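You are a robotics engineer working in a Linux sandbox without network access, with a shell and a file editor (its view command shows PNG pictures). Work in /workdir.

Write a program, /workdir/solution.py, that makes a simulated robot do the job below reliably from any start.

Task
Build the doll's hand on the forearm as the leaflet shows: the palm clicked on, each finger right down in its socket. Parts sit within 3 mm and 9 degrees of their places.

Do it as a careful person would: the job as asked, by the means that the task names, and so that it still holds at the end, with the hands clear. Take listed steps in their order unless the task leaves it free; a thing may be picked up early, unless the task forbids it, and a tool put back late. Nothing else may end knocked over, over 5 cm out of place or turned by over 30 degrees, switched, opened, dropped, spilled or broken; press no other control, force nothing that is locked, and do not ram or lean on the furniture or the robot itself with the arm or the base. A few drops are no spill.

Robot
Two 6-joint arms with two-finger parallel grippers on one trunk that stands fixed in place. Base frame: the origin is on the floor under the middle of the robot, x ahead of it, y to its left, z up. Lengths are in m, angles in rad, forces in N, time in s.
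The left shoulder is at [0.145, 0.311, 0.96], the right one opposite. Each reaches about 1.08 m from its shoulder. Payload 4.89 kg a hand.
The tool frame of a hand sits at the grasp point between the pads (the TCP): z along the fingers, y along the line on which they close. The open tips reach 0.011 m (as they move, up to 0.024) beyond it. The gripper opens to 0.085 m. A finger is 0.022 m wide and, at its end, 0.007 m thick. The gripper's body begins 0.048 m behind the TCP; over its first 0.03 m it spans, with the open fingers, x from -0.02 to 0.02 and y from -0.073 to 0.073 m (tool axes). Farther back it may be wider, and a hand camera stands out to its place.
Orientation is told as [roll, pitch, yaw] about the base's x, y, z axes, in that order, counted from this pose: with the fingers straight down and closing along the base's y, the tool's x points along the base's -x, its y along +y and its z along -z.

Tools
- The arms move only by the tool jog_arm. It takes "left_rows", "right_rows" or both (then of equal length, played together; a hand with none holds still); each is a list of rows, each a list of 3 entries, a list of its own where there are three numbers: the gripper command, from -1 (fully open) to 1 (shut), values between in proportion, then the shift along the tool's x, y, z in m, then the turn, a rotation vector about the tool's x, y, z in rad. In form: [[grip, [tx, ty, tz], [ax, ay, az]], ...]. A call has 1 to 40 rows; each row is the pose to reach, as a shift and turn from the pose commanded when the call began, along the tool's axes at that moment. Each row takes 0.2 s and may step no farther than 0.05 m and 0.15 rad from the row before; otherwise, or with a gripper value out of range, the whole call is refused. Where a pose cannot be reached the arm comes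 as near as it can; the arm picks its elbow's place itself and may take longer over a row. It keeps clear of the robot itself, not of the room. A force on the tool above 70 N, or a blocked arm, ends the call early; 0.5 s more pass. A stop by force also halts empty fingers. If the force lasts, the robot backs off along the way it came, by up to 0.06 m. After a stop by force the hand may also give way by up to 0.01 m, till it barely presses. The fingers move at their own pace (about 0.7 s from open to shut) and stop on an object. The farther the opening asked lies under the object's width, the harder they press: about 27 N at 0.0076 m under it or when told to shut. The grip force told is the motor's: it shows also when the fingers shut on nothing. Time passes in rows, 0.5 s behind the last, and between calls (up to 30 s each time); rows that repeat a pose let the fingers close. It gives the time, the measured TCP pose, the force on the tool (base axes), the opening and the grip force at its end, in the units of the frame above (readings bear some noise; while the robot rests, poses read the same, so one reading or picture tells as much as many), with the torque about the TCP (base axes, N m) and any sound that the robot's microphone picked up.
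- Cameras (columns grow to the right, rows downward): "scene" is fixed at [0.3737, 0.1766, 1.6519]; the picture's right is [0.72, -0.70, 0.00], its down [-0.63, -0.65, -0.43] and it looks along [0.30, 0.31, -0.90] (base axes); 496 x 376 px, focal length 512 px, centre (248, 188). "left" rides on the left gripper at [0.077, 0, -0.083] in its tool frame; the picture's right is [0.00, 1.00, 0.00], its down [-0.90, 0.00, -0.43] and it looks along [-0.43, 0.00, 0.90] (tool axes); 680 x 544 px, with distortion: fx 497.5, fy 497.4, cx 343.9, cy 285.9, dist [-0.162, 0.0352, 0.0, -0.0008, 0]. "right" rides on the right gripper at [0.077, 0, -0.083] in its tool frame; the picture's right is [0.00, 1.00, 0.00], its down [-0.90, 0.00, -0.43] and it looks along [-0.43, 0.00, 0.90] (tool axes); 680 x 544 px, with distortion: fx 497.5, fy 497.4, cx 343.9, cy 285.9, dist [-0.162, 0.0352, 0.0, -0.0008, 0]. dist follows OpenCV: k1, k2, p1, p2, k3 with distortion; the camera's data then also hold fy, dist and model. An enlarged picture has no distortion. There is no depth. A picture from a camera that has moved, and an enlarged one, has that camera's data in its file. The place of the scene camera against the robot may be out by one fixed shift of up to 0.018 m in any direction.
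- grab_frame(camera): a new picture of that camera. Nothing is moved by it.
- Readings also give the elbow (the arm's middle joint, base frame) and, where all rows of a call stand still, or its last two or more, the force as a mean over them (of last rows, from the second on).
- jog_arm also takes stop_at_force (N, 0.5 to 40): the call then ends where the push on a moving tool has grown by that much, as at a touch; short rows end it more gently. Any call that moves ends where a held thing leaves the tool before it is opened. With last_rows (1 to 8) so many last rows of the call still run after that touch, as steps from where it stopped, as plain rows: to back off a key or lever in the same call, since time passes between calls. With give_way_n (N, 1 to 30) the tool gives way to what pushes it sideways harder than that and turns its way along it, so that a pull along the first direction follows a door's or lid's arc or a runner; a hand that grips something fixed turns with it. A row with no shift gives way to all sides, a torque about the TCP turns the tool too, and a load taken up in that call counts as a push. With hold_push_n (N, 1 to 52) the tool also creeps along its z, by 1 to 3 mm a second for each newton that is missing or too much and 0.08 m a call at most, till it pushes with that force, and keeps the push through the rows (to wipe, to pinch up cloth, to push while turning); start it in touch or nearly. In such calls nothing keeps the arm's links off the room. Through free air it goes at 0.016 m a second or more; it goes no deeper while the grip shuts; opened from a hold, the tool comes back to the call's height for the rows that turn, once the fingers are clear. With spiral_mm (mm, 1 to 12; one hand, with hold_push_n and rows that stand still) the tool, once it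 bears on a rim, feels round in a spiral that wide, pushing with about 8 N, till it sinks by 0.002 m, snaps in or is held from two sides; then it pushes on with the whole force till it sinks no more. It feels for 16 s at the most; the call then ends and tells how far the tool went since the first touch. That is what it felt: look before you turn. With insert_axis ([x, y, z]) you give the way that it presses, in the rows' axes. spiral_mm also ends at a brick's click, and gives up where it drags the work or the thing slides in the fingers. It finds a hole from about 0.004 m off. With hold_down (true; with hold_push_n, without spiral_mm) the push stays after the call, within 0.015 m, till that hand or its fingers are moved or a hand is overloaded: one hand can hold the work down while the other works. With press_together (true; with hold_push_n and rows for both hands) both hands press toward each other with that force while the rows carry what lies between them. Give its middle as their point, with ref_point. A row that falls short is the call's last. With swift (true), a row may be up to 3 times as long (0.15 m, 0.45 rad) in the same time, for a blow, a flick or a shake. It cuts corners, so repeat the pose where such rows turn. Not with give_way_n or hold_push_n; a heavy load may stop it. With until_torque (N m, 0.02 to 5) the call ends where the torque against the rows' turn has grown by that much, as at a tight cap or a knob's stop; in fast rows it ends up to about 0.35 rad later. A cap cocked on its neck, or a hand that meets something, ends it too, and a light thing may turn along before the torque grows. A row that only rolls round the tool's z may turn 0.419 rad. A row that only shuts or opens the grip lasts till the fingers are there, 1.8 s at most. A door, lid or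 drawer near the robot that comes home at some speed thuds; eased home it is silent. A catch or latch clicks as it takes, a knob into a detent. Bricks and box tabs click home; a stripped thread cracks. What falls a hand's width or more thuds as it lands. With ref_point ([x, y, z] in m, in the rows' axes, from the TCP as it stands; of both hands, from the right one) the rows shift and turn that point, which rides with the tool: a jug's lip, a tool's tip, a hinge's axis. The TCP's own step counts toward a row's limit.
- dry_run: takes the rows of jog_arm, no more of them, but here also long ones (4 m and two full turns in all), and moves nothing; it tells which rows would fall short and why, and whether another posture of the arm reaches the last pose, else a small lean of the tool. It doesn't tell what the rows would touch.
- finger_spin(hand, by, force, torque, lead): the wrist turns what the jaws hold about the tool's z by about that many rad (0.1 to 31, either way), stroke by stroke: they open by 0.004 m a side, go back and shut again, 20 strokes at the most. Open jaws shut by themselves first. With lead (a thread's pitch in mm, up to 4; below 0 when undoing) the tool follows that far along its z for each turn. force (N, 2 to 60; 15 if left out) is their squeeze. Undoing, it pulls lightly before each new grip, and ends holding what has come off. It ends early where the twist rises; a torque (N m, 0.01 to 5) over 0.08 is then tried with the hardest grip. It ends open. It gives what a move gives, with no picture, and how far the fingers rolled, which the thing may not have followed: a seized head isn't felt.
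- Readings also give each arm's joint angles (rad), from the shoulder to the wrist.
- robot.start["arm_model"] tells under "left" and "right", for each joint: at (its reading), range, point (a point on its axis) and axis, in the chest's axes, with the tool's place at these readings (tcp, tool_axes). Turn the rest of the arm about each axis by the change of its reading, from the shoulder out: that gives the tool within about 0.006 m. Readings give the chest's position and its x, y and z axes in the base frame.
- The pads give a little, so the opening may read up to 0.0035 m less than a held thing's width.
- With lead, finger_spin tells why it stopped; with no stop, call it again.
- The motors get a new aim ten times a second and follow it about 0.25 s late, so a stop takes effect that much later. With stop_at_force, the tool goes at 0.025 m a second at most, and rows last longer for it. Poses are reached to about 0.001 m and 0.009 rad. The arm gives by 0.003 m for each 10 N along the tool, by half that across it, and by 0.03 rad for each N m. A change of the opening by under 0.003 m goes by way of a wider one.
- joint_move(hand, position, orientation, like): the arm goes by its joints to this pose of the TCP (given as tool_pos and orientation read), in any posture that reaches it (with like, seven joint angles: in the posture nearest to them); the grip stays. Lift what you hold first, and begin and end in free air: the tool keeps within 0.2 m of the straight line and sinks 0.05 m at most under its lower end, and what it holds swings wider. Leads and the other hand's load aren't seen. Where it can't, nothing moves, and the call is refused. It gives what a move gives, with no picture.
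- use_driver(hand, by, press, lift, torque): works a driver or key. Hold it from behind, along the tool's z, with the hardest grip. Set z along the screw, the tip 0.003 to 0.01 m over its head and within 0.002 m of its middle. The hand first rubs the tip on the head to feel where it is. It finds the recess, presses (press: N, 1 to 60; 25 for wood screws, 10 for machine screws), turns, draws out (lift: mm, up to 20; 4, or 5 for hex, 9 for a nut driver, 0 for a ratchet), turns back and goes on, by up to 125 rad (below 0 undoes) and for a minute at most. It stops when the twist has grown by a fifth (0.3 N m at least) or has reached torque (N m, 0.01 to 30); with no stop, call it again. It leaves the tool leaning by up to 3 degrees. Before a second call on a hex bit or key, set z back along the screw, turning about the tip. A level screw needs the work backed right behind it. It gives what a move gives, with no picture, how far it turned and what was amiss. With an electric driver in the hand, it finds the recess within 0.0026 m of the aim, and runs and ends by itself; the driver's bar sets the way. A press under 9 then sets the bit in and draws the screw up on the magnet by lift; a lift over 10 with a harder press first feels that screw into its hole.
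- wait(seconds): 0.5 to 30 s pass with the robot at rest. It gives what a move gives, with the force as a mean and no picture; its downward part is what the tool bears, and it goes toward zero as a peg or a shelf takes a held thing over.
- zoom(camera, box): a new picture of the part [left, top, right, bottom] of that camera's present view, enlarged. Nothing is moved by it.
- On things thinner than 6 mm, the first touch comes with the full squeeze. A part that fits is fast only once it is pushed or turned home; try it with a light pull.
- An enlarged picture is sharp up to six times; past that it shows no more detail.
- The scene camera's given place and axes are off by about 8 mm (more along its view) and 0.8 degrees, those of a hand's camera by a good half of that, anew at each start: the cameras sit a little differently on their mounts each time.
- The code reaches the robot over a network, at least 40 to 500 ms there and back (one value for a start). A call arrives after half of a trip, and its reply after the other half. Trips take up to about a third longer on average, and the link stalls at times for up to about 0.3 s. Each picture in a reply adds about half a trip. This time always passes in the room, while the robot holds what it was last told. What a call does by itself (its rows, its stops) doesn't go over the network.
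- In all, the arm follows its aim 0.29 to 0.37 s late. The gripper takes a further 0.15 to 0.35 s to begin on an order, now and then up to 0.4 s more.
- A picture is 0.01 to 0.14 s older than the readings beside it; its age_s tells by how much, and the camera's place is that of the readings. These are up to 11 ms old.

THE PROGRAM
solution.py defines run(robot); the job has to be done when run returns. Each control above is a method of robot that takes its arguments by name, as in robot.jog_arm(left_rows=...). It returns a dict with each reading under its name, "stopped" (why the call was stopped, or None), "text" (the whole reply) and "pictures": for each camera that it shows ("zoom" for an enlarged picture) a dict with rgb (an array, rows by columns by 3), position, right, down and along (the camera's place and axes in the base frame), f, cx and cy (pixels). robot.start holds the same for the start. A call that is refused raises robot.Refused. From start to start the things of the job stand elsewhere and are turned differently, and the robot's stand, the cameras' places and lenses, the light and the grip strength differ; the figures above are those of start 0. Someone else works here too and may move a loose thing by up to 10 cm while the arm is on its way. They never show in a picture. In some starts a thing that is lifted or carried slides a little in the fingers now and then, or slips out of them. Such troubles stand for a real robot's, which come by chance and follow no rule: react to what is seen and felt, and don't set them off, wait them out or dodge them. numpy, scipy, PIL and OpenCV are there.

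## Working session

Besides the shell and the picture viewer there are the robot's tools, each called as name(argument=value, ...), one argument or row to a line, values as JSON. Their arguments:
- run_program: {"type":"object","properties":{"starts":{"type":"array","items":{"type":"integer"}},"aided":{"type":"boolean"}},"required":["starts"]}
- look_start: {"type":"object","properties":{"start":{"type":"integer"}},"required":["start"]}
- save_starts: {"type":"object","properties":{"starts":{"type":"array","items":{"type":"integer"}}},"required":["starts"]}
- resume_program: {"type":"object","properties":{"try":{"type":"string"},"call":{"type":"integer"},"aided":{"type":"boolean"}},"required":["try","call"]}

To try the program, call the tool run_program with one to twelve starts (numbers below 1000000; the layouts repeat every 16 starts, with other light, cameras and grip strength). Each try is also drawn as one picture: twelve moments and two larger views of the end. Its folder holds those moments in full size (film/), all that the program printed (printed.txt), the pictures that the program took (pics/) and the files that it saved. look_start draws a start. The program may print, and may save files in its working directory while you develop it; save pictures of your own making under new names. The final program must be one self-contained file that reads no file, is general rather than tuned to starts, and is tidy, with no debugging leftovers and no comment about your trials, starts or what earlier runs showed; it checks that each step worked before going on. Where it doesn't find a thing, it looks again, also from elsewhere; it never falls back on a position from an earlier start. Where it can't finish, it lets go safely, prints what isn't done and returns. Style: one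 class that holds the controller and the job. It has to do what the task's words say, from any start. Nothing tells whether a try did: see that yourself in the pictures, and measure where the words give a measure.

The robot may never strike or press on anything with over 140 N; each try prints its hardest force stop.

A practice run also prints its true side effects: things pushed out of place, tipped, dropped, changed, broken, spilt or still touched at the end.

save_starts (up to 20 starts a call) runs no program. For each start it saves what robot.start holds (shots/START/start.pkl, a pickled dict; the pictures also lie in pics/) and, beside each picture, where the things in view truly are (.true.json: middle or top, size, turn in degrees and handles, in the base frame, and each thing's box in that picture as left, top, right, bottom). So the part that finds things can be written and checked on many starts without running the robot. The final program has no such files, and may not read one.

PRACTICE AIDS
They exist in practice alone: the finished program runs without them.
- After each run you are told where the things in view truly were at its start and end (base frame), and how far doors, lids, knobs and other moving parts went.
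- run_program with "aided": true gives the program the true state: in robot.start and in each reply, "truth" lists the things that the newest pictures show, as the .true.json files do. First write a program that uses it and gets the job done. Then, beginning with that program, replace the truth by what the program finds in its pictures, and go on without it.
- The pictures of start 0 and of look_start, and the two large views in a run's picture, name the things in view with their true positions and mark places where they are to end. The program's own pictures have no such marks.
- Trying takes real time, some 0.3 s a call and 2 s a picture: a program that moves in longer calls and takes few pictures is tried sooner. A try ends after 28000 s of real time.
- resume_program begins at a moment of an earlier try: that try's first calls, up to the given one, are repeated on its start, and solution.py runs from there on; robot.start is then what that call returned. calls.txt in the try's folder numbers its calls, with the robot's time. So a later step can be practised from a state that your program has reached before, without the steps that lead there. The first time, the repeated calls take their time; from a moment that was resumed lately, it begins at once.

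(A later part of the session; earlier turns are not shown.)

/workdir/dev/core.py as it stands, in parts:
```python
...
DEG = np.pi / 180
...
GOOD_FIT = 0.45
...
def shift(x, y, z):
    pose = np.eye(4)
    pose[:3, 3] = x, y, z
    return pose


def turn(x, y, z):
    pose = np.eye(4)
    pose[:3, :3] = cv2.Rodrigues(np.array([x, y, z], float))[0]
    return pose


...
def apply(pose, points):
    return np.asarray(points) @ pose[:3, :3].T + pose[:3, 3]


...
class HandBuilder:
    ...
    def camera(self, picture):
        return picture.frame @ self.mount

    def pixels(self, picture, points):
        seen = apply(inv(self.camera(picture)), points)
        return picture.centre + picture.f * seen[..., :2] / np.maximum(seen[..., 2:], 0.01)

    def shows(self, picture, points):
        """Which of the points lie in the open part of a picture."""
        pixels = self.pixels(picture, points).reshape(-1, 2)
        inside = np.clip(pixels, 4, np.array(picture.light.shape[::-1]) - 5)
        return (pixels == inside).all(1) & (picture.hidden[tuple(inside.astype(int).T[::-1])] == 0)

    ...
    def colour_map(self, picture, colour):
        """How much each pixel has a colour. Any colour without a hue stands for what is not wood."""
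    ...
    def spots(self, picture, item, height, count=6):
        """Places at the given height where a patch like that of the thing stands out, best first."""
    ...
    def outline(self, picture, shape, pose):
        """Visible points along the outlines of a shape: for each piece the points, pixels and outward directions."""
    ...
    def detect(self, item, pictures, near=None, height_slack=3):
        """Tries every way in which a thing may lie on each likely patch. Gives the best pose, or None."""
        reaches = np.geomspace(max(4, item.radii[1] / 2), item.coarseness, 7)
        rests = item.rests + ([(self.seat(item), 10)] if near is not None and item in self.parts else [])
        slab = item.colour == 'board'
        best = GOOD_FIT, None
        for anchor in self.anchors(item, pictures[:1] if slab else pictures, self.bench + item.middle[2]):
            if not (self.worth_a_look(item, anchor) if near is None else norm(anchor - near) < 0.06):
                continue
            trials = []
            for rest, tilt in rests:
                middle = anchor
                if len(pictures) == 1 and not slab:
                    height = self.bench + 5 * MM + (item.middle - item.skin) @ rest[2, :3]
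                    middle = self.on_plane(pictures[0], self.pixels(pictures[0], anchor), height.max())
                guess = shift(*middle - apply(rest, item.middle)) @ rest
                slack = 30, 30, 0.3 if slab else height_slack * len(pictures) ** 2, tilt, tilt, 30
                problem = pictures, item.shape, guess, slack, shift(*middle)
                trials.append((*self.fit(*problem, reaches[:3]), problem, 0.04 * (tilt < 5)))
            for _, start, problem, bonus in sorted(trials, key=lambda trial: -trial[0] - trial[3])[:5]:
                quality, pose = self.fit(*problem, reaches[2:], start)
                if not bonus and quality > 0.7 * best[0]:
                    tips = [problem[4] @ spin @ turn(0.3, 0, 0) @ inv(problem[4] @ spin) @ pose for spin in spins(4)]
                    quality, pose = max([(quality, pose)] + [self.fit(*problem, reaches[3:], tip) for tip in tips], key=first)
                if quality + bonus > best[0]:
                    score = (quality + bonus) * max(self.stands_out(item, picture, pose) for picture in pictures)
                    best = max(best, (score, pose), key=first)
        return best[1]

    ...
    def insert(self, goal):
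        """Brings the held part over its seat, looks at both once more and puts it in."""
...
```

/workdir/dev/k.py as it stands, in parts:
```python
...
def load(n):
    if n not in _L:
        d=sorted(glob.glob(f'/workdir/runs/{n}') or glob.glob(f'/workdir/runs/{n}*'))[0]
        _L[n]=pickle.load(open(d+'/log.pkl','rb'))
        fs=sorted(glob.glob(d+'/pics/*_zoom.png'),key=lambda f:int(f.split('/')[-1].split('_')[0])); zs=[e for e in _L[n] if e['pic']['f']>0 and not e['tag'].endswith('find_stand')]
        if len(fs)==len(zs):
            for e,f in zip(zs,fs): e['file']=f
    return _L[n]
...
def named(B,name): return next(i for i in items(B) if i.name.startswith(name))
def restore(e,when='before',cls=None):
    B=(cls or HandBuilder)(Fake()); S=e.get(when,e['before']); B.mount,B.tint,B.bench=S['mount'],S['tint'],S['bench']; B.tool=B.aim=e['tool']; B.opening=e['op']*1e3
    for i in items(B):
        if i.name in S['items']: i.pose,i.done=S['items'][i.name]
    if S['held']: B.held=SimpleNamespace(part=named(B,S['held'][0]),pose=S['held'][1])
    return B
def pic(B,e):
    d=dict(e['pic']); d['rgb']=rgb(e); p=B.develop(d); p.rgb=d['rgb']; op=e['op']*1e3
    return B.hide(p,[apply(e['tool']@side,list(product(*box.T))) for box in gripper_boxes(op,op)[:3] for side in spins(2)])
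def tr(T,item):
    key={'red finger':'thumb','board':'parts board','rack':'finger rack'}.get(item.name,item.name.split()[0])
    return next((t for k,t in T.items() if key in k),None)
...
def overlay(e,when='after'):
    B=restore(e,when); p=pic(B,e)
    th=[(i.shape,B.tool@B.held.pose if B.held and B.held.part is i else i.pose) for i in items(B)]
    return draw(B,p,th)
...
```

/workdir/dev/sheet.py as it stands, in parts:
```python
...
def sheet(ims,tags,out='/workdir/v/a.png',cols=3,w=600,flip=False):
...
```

View /workdir/v/a.png

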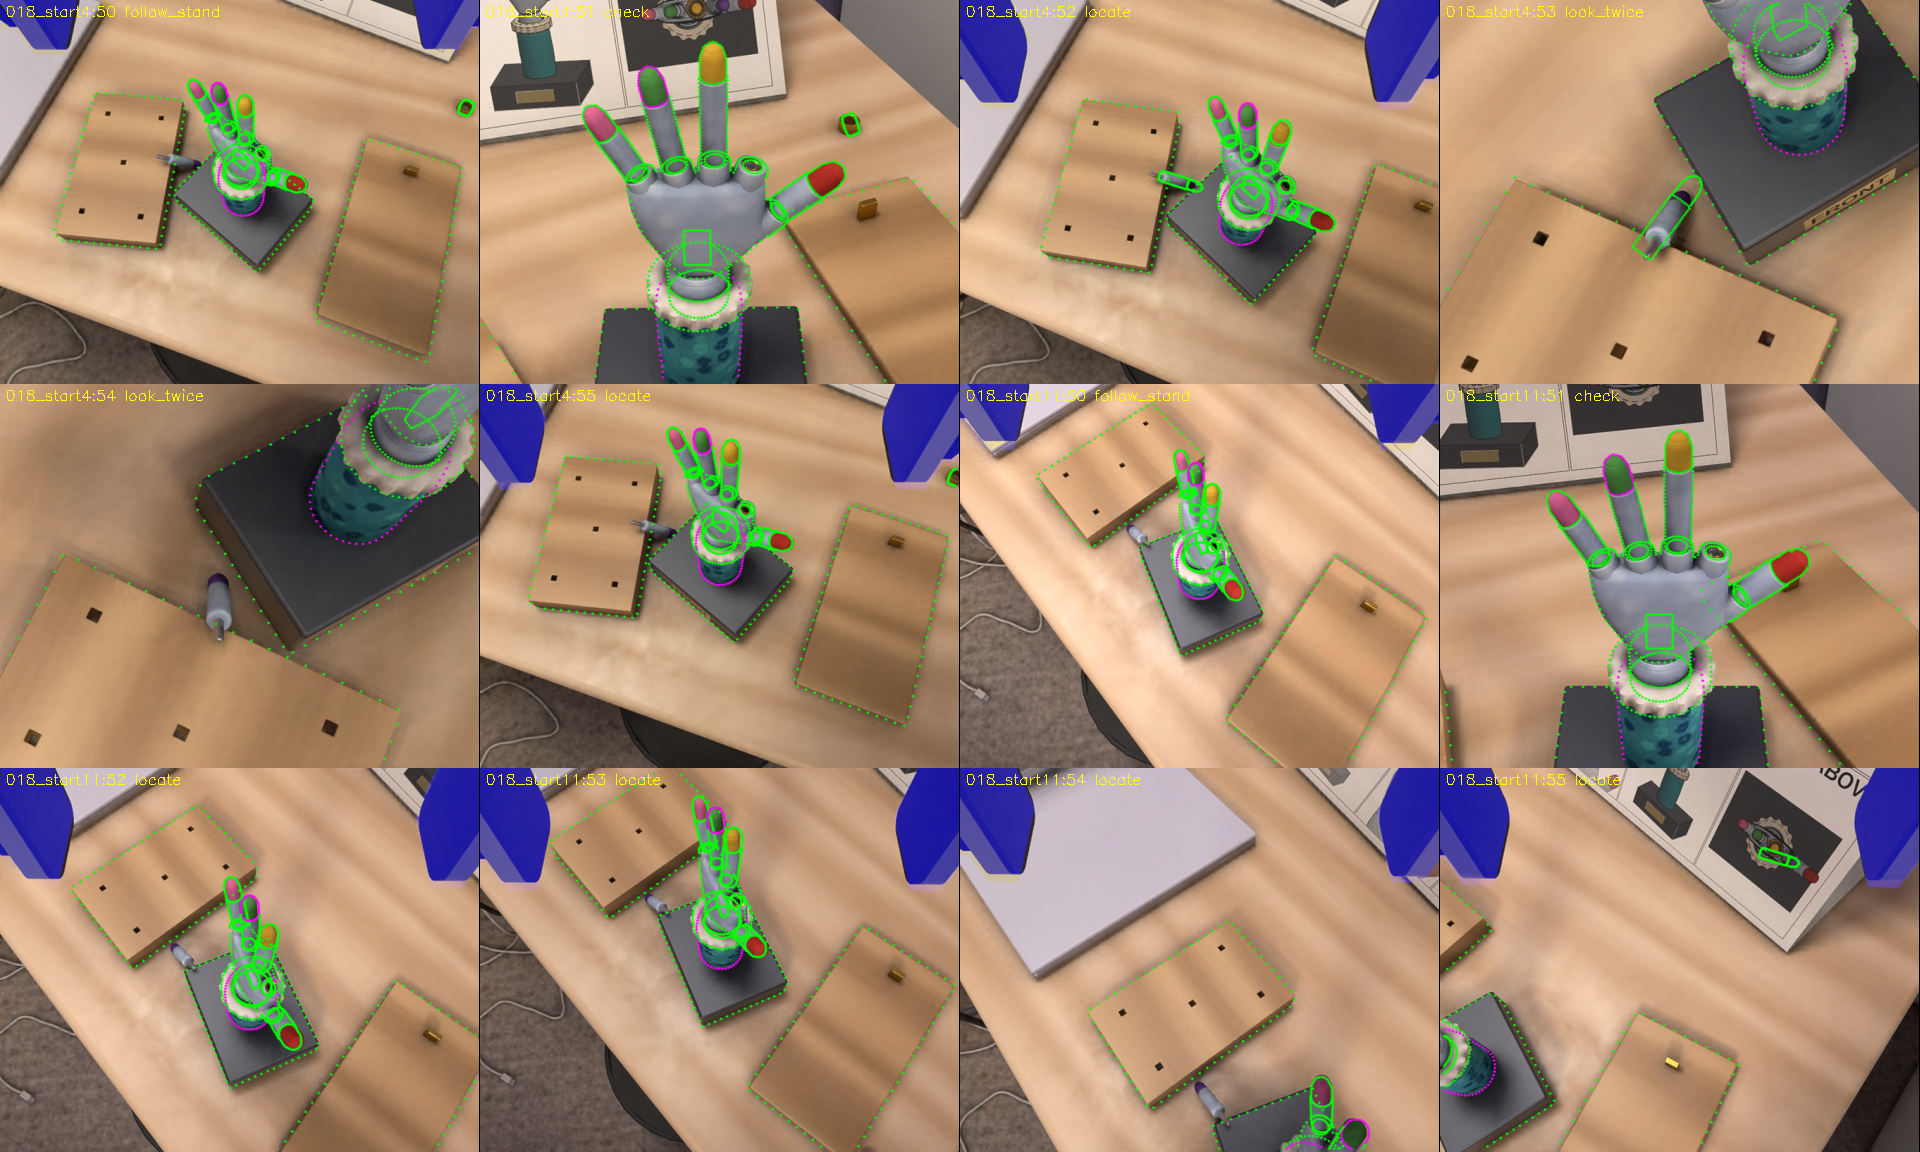

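```bash
cd /workdir/dev; for r in 6 7 10 14 15; do echo == $r; grep -E 'inspect \[.*(ring|cuff)|SETBACK|PIC.*grasp' ../runs/018_start$r/dbg.txt | awk '/PIC/{p=$0;next} /not where/{print p} {print}' | cut -c1-150; done; grep -h -B1 'push_home \[' ../runs/018_start*/dbg.txt ../runs/017*/dbg.txt >/dev/null; grep -hE 'push_home x' ../runs/018_start*/dbg.txt | awk -F'err' '{print $2}' | cut -c1-110 | awk -F'[][]' '{split($2,a," "); if (a[1]^2>16) print}' | head -12
cat > /tmp/a.py <<'E'
import sys; sys.path.insert(0,'/workdir/dev')
from k import *
S=[];names=[]
for run,part,mx in [('018_start10','ring',6),('018_start7','ring',2),('018_start6','cuff',2),('018_start14','cuff',4),('018_start15','ring',2),('018_start6','ring',2)]:
    L=load(run); k=0
    for i,e in enumerate(L):
        if e['part']==part and e['tag'].endswith(('look_twice','grasp')) and k<mx:
            k+=1; B=restore(e,'after'); p=pic(B,e); it=named(B,part); t=tr(e['T'],it)
            c=B.pixels(p,np.array(t['centre'])).astype(int); r=int(p.f*(0.016 if part=='ring' else 0.032)/norm(B.camera(p)[:3,3]-t['centre']))
            im=np.clip(p.rgb*1.3,0,255).astype(np.uint8); z=150/r
            M=np.array([[z,0,150-z*c[0]],[0,z,150-z*c[1]]]); a=cv2.warpAffine(im,M,(300,300),flags=cv2.INTER_CUBIC)
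            pose=it.pose if it.pose is not None else restore(L[i+1],'after').__dict__[part].pose
            if k%3==1 or run!='018_start10' and k==1: pose=named(restore(L[i+1],'after'),part).pose
            if pose is not None:
              for _,P,px,n in B.outline(p,it.shape,pose):
                for q in px@M[:,:2].T+M[:,2]: cv2.circle(a,(int(q[0]),int(q[1])),1,(0,255,0),-1)
            S.append(a); names.append(f"{run[9:]}:{i} {e['tag'].split('/')[-1]} t{t['tilt']}")
sheet(S,names,cols=6,w=300,flip=True)
E
python3 /tmp/a.py
```

```text
== 6
  inspect [1.6s] cuff [ 0.5  0.2 -0.6] tilt 23 yaw -71 (true 24 114 age 0)
  SETBACK there is no room to take the cuff
  inspect [1.1s] cuff [ 0.7  0.1 -1.3] tilt 23 yaw -132 (true 24 114 age 0)
  inspect [0.5s] ring [0.4 0.3 0.9] tilt 0 yaw 0 (true 0 120 age 0)
    #217 t=472 PIC[60] build/build/grasp
  SETBACK the ring is not where it was
  inspect [0.1s] ring None
  inspect [0.4s] ring None
  inspect [0.5s] ring [ 0.2 -0.   0.9] tilt 0 yaw 0 (true 0 110 age 0)
== 7
  inspect [0.6s] cuff [ 0.4 -0.6  0.6] tilt 0 yaw 0 (true 0 60 age 0)
  inspect [0.7s] ring [ 0.7 -0.3 -2.1] tilt 38 yaw 151 (true 41 14 age 0)
  SETBACK there is no room to take the ring
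  inspect [0.7s] ring [ 0.4 -0.4 -1.7] tilt 37 yaw 176 (true 41 14 age 0)
== 10
  inspect [1.0s] cuff [ 0.3 -0.3  0.6] tilt 0 yaw 0 (true 0 -4 age 0)
  inspect [0.3s] ring [119.1 -50.2  13.2] tilt 72 yaw -16 (true 0 -3 age 0)
    #210 t=522 PIC[57] build/build/grasp
  SETBACK the ring is not where it was
  inspect [0.3s] ring [125.6 -50.   -6.6] tilt 75 yaw 7 (true 0 -3 age 0)
  SETBACK there is no room to take the ring
  inspect [0.3s] ring [122.  -51.6   3.3] tilt 106 yaw -15 (true 0 -3 age 0)
  SETBACK there is no room to take the ring
  inspect [0.5s] ring [122.  -51.4   3.7] tilt 106 yaw -13 (true 0 -3 age 0)
  SETBACK there is no room to take the ring
  inspect [0.3s] ring [122.  -51.6   3.1] tilt 106 yaw -22 (true 0 -3 age 0)
  SETBACK there is no room to take the ring
  inspect [0.3s] ring [123.5 -48.7  -0. ] tilt 106 yaw -20 (true 0 -3 age 0)
  SETBACK there is no room to take the ring
  inspect [0.8s] ring [122.6 -51.6   1.4] tilt 74 yaw 3 (true 0 -3 age 0)
  SETBACK there is no room to take the ring
== 14
  inspect [0.7s] cuff [ 0.  -0.5  0.5] tilt 0 yaw 0 (true 0 -126 age 0)
    #28 t=63 PIC[12] build/build/grasp
  SETBACK the cuff is not where it was
  inspect [0.4s] cuff None
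  inspect [0.9s] cuff [ 0.4 -0.   0.5] tilt 0 yaw 0 (true 0 -122 age 0)
  inspect [0.5s] ring [ 0.2 -0.   0.5] tilt 0 yaw 0 (true 0 142 age 0)
== 15
  inspect [1.2s] cuff [1.2 0.  0.8] tilt 0 yaw 0 (true 0 127 age 0)
  inspect [0.5s] ring [ 0.8 -0.6  0.8] tilt 0 yaw 0 (true 0 140 age 0)
    #213 t=492 PIC[55] build/build/grasp
  SETBACK the ring is not where it was
  inspect [0.1s] ring None
  inspect [0.8s] ring [0.8 0.2 0.8] tilt 0 yaw 0 (true 0 167 age 0)
 [-4.9  0.1 17.8] [ 3. 14.  2.] F [2.2, -3.1, 6.4] op 0.0096 {'hold_push_n': 9, 'give_way_n': 1}  
 [ 4.4  0.1 16.1] [ 4. -8. -2.] F [1.1, 1.0, 9.3] op 0.0079 {'hold_push_n': 9, 'give_way_n': 1}  
 [-9.  -0.4 14.1] [-2. 17.  4.] F [-6.5, -2.5, 6.8] op 0.0095 {'hold_push_n': 9, 'give_way_n': 1}  
 [ 4.5 -0.2 15.9] [  2. -13.  -1.] F [1.4, 0.8, 10.3] op 0.0079 {'hold_push_n': 9, 'give_way_n': 1}  
 [ 4.7 -0.3 15.6] [-0. -5.  2.] F [-1.0, 0.6, 9.4] op 0.0082 {'hold_push_n': 9, 'give_way_n': 1}  
 [-4.8  0.3 15.2] [1. 2. 1.] F [-1.5, -4.9, 7.5] op 0.0096 {'hold_push_n': 9, 'give_way_n': 1}  
 [-5.1  0.2 16.7] [ 2. 11. -1.] F [-2.8, -6.1, 6.2] op 0.0096 {'hold_push_n': 9, 'give_way_n': 1}  
 [ 8.1  0.1 14.5] [ 2. -9. -4.] F [3.1, -0.1, 8.2] op 0.0079 {'hold_push_n': 9, 'give_way_n': 1}  
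 [-7.7  0.2 14. ] [-2.  1. -0.] F [-5.9, -0.3, 7.0] op 0.0096 {'hold_push_n': 9, 'give_way_n': 1}  
 [ 7.8 -0.2 14.7] [  3. -12.  -1.] F [2.4, -0.8, 9.4] op 0.0082 {'hold_push_n': 9, 'give_way_n': 1}  
 [ 4.4 -0.4 15.9] [-1. -5. -1.] F [-0.3, 0.8, 8.2] op 0.0083 {'hold_push_n': 9, 'give_way_n': 1}  
 [ 4.4 -0.2 16.1] [  3. -17.   2.] F [-3.3, 1.0, 9.5] op 0.0079 {'hold_push_n': 9, 'give_way_n': 1}  
```

View /workdir/v/a.png

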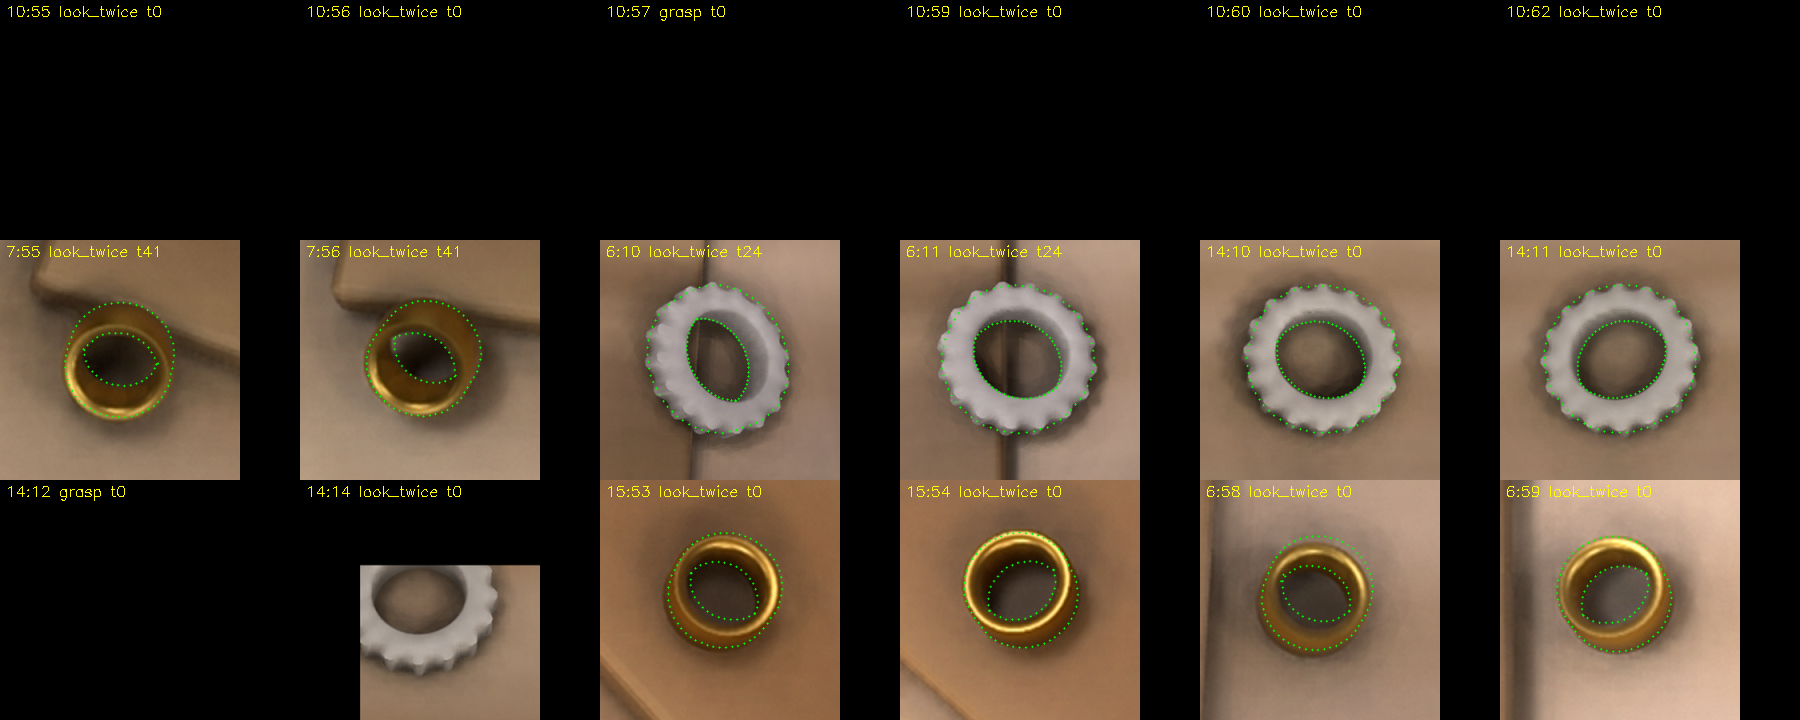

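```bash
cd /workdir/dev; grep -nE 'board:|ring:' ../runs/018_start10/dbg.txt | cut -c1-110 | awk '!s[$2 $3 $4 $5 $6 $7 $8 $9]++' | head -12; cat > /tmp/a.py <<'E'
import sys; sys.path.insert(0,'/workdir/dev')
from k import *
S=[];names=[]
for run,idx in [('018_start4',(52,53,54)),('018_start11',(52,53,54))]:
    L=load(run)
    for i in idx:
        e=L[i]; B=restore(e,'after'); p=pic(B,e); it=named(B,'purple'); t=tr(e['T'],it)
        c=B.pixels(p,np.array(t['centre'])).astype(int); r=int(p.f*0.035/norm(B.camera(p)[:3,3]-t['centre'])); z=150/r
        M=np.array([[z,0,150-z*c[0]],[0,z,150-z*c[1]]])
        a=cv2.warpAffine(np.clip(p.rgb*2.,0,255).astype(np.uint8),M,(300,300),flags=cv2.INTER_CUBIC)
        m=np.dstack([B.colour_map(p,'purple'),B.colour_map(p,'plain')*.5,B.colour_map(p,'purple')])
        S+=[a,cv2.warpAffine((m*255).astype(np.uint8),M,(300,300))]; names+=[f'{run[9:]}:{i}','']
        print(run,i,B.tint,[ (s*1e3).round() for s in B.spots(p,it,B.bench+0.004)],t['centre'])
L=load('018_start10')
for i in (55,56,59):
    S.append(overlay(L[i])); names.append(f'10:{i}')
sheet(S,names,cols=6,w=320,flip=True)
E
python3 /tmp/a.py
```

```text
27:        board: [-0.4 -0.4  0.6] tilt 0 yaw 81 (true 0 -99 age 0)
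33:        ring: [122.7 -52.3   1.1] tilt 100 yaw -20 (true 0 -3 age 0)
39:        board: [ 0.5 -0.6  0.4] tilt 0 yaw -99 (true 0 -99 age 0)
398:        ring: [119.1 -50.2  13.2] tilt 72 yaw -16 (true 0 -3 age 0)
419:        ring: [125.6 -50.   -6.6] tilt 75 yaw 7 (true 0 -3 age 0)
437:        ring: [122.  -51.6   3.3] tilt 106 yaw -15 (true 0 -3 age 0)
455:        ring: [122.  -51.4   3.7] tilt 106 yaw -13 (true 0 -3 age 0)
473:        ring: [122.  -51.6   3.1] tilt 106 yaw -22 (true 0 -3 age 0)
491:        ring: [123.5 -48.7  -0. ] tilt 106 yaw -20 (true 0 -3 age 0)
509:        ring: [122.6 -51.6   1.4] tilt 74 yaw 3 (true 0 -3 age 0)
018_start4 52 (np.float64(0.05499999999999999), np.float64(0.014999999999999986)) [array([692., 438., 734.])] [0.688, 0.45, 0.749]
018_start4 53 (np.float64(0.05499999999999999), np.float64(0.014999999999999986)) [array([692., 435., 734.])] [0.688, 0.45, 0.749]
018_start4 54 (np.float64(0.05499999999999999), np.float64(0.014999999999999986)) [array([693., 436., 734.])] [0.688, 0.45, 0.749]
018_start11 52 (np.float64(0.06499999999999997), np.float64(-0.015000000000000013)) [array([884., 260., 735.])] [0.87, 0.253, 0.747]
018_start11 53 (np.float64(0.06499999999999997), np.float64(-0.015000000000000013)) [array([884., 260., 735.])] [0.87, 0.253, 0.747]
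018_start11 54 (np.float64(0.06499999999999997), np.float64(-0.015000000000000013)) [array([884., 260., 735.])] [0.87, 0.253, 0.747]
```

View /workdir/v/a.png

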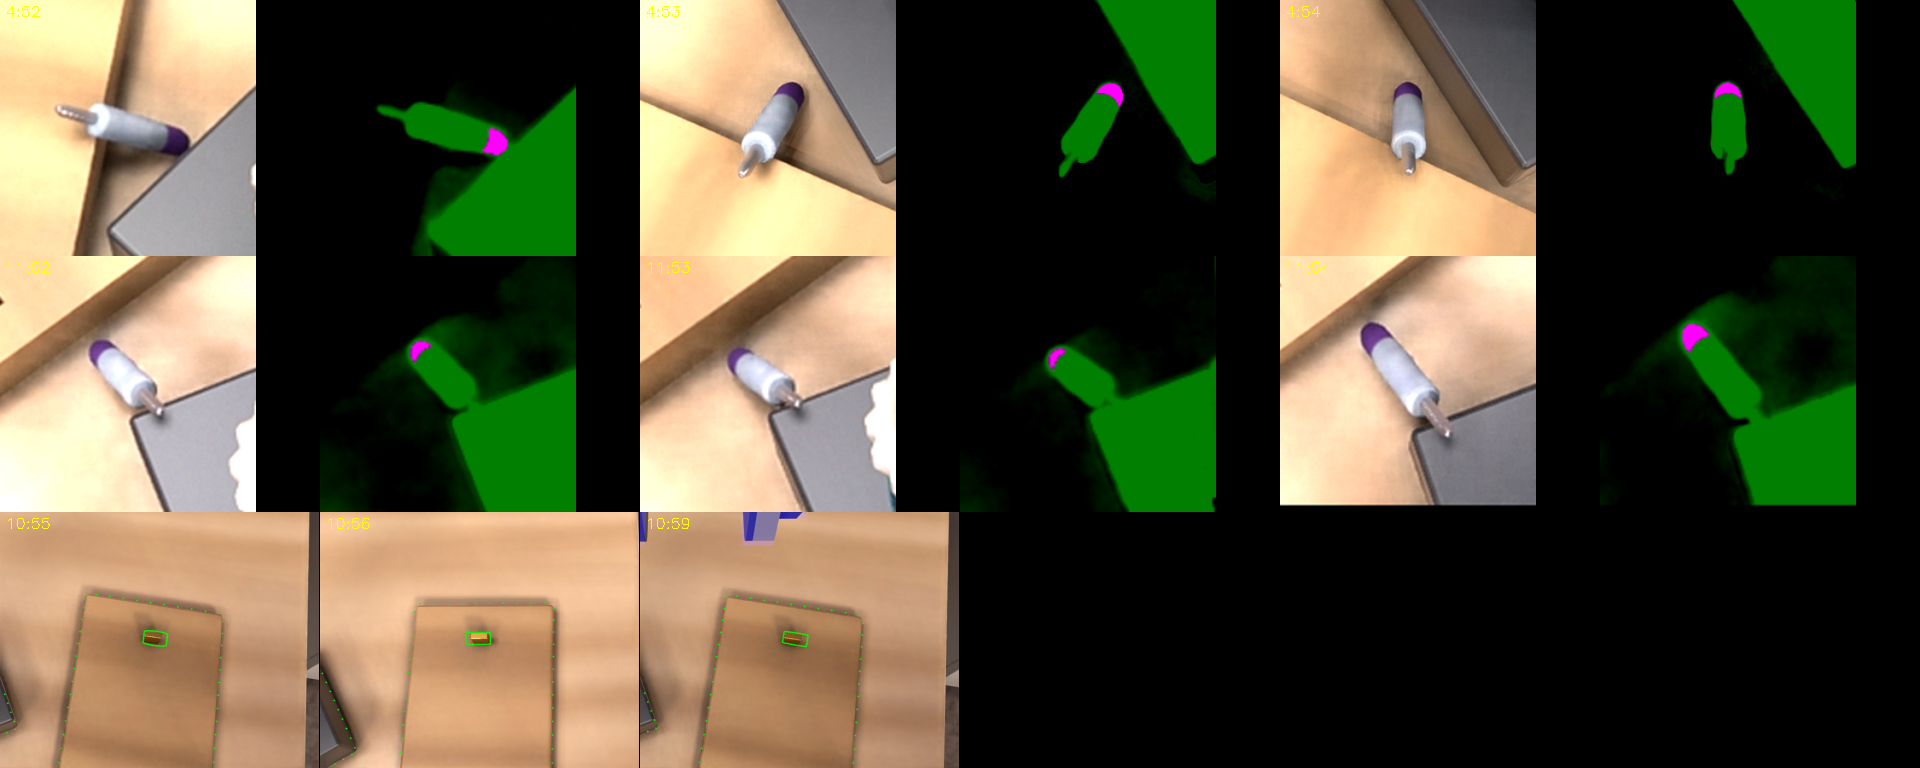

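```bash
cd /workdir/dev; cat > /tmp/a.py <<'E'
import sys; sys.path.insert(0,'/workdir/dev')
from k import *
import inspect as I, core
src=I.getsource(HandBuilder.detect).replace('return best[1]','return best').replace('best = GOOD_FIT, None','best = 0.1, None')
import textwrap; ns=dict(vars(core)); exec(textwrap.dedent(src),ns); HandBuilder.det=ns['detect']
for st in (4,5,6,7,8,9,10,11,12,13,14,15):
    L=load(f'018_start{st}'); out=[]
    for i,e in enumerate(L[:70]):
        if not e['tag'].endswith(('locate','look_twice')): continue
        two=e['tag'].endswith('look_twice')
        if two and not (L[i-1]['tag'].endswith('look_twice') and 'after' in e) or 'find_stand' in e['tag']: continue
        B=restore(e,'after'); ps=[pic(B,x) for x in (L[i-1:i+1] if two else [e])]
        t=tr(e['T'],B.ring); b=tr(e['T'],B.board); pl=tr(e['T'],B.palm)
        if not t or not b: continue
        tang=apply(shift(*b['centre'])@turn(0,0,b['yaw']*DEG),[0,0.058,0.004])
        for nm,pt in (('R',np.array(t['centre'])),('t',tang)):
            if all(B.shows(p,[pt]).all() for p in ps) and (nm=='R' or norm((pt-pl['centre'])[:2])>0.03):
                B.worth_a_look=lambda item,a:norm((a-pt)[:2])<0.012
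                q,pose=B.det(B.ring,ps); out.append(f"{nm}{len(ps)}:{q:.2f}"+('' if pose is None or pose[2,2]>.98 else '/%d'%(np.arccos(pose[2,2])/DEG)))
    print(st,' '.join(sorted(out)))
E
python3 /tmp/a.py
```

```text
4 R1:0.63/59 R1:0.79/63 R1:0.86/62 R2:0.78 t1:0.38/75 t1:0.68/75 t1:0.74/56 t1:0.78/72 t1:0.83/30
5 R1:0.57/46 R2:0.70 R2:0.79 t1:0.65/50 t2:0.65/78
6 R1:0.49/73 R1:0.59/19 R2:0.62 R2:0.64 R2:0.67 R2:0.71 R2:0.76 R2:0.79 R2:0.80 t1:0.77/54 t2:0.43/72 t2:0.44/103 t2:0.46/72 t2:0.46/74
7 R1:0.92/68 R2:0.77/38 R2:0.79/37
8 R1:0.80/38 R1:0.84/43 R2:0.78 t1:0.73/70
9 R1:0.80/111 R2:0.76 t1:0.66/60 t2:0.60/73
10 R2:0.77 t1:0.56/99 t2:0.55/72 t2:0.56/106 t2:0.56/106 t2:0.57/105 t2:0.59/74
11 R1:0.56/18 t1:0.45/76 t1:0.73/64 t1:0.80/49 t1:0.82/44
12 R1:0.67/13 R2:0.61
13 R1:0.55/15 R2:0.77 R2:0.85 t1:0.71/49 t2:0.59/75
14 R1:0.80/24 R2:0.81 t1:0.47/86 t1:0.73/49 t2:0.60/63
15 R1:0.82/13 R1:0.84 R2:0.72 R2:0.74 R2:0.76 t2:0.55/105
```

```bash
cd /workdir/dev; cat > /tmp/a.py <<'E'
import sys; sys.path.insert(0,'/workdir/dev')
from k import *
for run in [f'018_start{s}' for s in (4,5,6,7,8,9,10,11,12,13,14,15)]+[f'017_start{s}' for s in (0,1,2,23)]:
    L=load(run); out=[]
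    for i,e in enumerate(L):
        H=e['before']['held']
        if not H or not e['tag'].endswith(('insert',)): continue
        B=restore(e,'after'); it=named(B,H[0]); t=tr(e['T'],it)
        if e['t']-t['at']>0.1: continue
        c=apply(inv(H[2].pose),[0.0037*(it.name=='palm'),0,t['size'][2]/2]); tc=apply(inv(e['tool']),t['centre'])
        est=apply(B.held.pose,[0.0037*(it.name=='palm'),0,t['size'][2]/2])
        lean=np.arctan2(H[2].pose[0,2],-H[2].pose[2,2])/DEG
        out.append((norm(tc-c)*1e3,f"   {it.name:14s} lean {lean:4.0f} true slide {(tc-c)*1e3} est-true {(est-tc)*1e3} gravity in tool {-e['tool'][2,:3]}"))
    print(run, 'n',len(out),'max %.1f'%max(o[0] for o in out)); [print(o[1]) for o in out if o[0]>2.2]
E
python3 /tmp/a.py | sed 's/  */ /g' | cut -c1-150; grep -h -A0 'left the tool' ../runs/018_start{4,8,11}/dbg.txt | cut -c1-140
```

```text
018_start4 n 6 max 1.6
018_start5 n 8 max 1.7
018_start6 n 8 max 3.5
 ring lean 0 true slide [-0.31 -0. 3.5 ] est-true [ 0.2 0.56 -1.4 ] gravity in tool [ 0.01 -0. 1. ]
018_start7 n 9 max 7.5
 red finger lean -15 true slide [-2.28 -0.45 -1.05] est-true [ 0.12 0.29 -0.61] gravity in tool [ 0.45 -0. 0.89]
 red finger lean -15 true slide [-2.12 -0.24 -2.22] est-true [-0.04 0.2 0.39] gravity in tool [0.46 0. 0.89]
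 ring lean 0 true slide [ 3.05 0.05 -6.89] est-true [-2.78 -0.24 3.19] gravity in tool [ 0.01 -0. 1. ]
018_start8 n 8 max 2.1
018_start9 n 8 max 1.9
018_start10 n 7 max 2.6
 red finger lean -15 true slide [-0.38 -0.14 -2.54] est-true [-0.06 -0.06 1.99] gravity in tool [ 0.45 -0. 0.89]
018_start11 n 6 max 2.1
018_start12 n 8 max 2.9
 yellow finger lean 0 true slide [ 2.81 -0.63 0.56] est-true [-1.23 0.64 1.05] gravity in tool [ 0.01 -0. 1. ]
018_start13 n 8 max 2.1
018_start14 n 8 max 3.1
 palm lean 0 true slide [ 1.68 0.42 -2.59] est-true [-1.07 -0.02 2.06] gravity in tool [ 0.03 -0. 1. ]
018_start15 n 8 max 3.0
 green finger lean 30 true slide [ 1.56 -0.04 -2.59] est-true [-1.02 -0.27 1.51] gravity in tool [ 0.34 -0. 0.94]
017_start0 n 8 max 2.9
 red finger lean -15 true slide [-0.36 -0.21 -2.91] est-true [-0.75 0.33 0.71] gravity in tool [0.45 0. 0.89]
017_start1 n 8 max 5.1
 palm lean 0 true slide [1.3 0.27 4.97] est-true [-1.26 -0.52 2.7 ] gravity in tool [0.04 0. 1. ]
017_start2 n 8 max 2.7
 green finger lean 0 true slide [ 1.86 0.61 -1.81] est-true [-0.75 -0.52 1.81] gravity in tool [-0.16 0.05 0.99]
017_start23 n 8 max 3.8
 ring lean 0 true slide [ 1.01 0.52 -3.61] est-true [-1.46 -0.56 3.57] gravity in tool [-0.08 0. 1. ]
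    #187 t=420 build/insert/look_over_stand/fly/move x12 at [688.7 428.5 993.6] rpy [ 0.  1. 49.] err [-2.7 10.3  0.5] [-5.  3. 56.] F [-0.2
--
    #162 t=398 build/insert/look_over_stand/fly/move x10 at [647.4 445.6 991.6] rpy [-0.  1. 38.] err [-26.9  13.9   0. ] [ -0.  -6. 110.] F
--
    #218 t=543 set_down/fly/creep/move x35 at [660.3 494.8 889.1] rpy [-5. 17. 93.] err [  36.6   -8.4 -125.7] [ 4. -2.  3.] F [0.5, -0.5, -
--
    #190 t=431 build/insert/look_over_stand/fly/move x8 at [870.6 208.9 992. ] rpy [0. 1. 5.] err [-2.5  2.3 -0.1] [ -2. -11.  -1.] F [0.0, 
```

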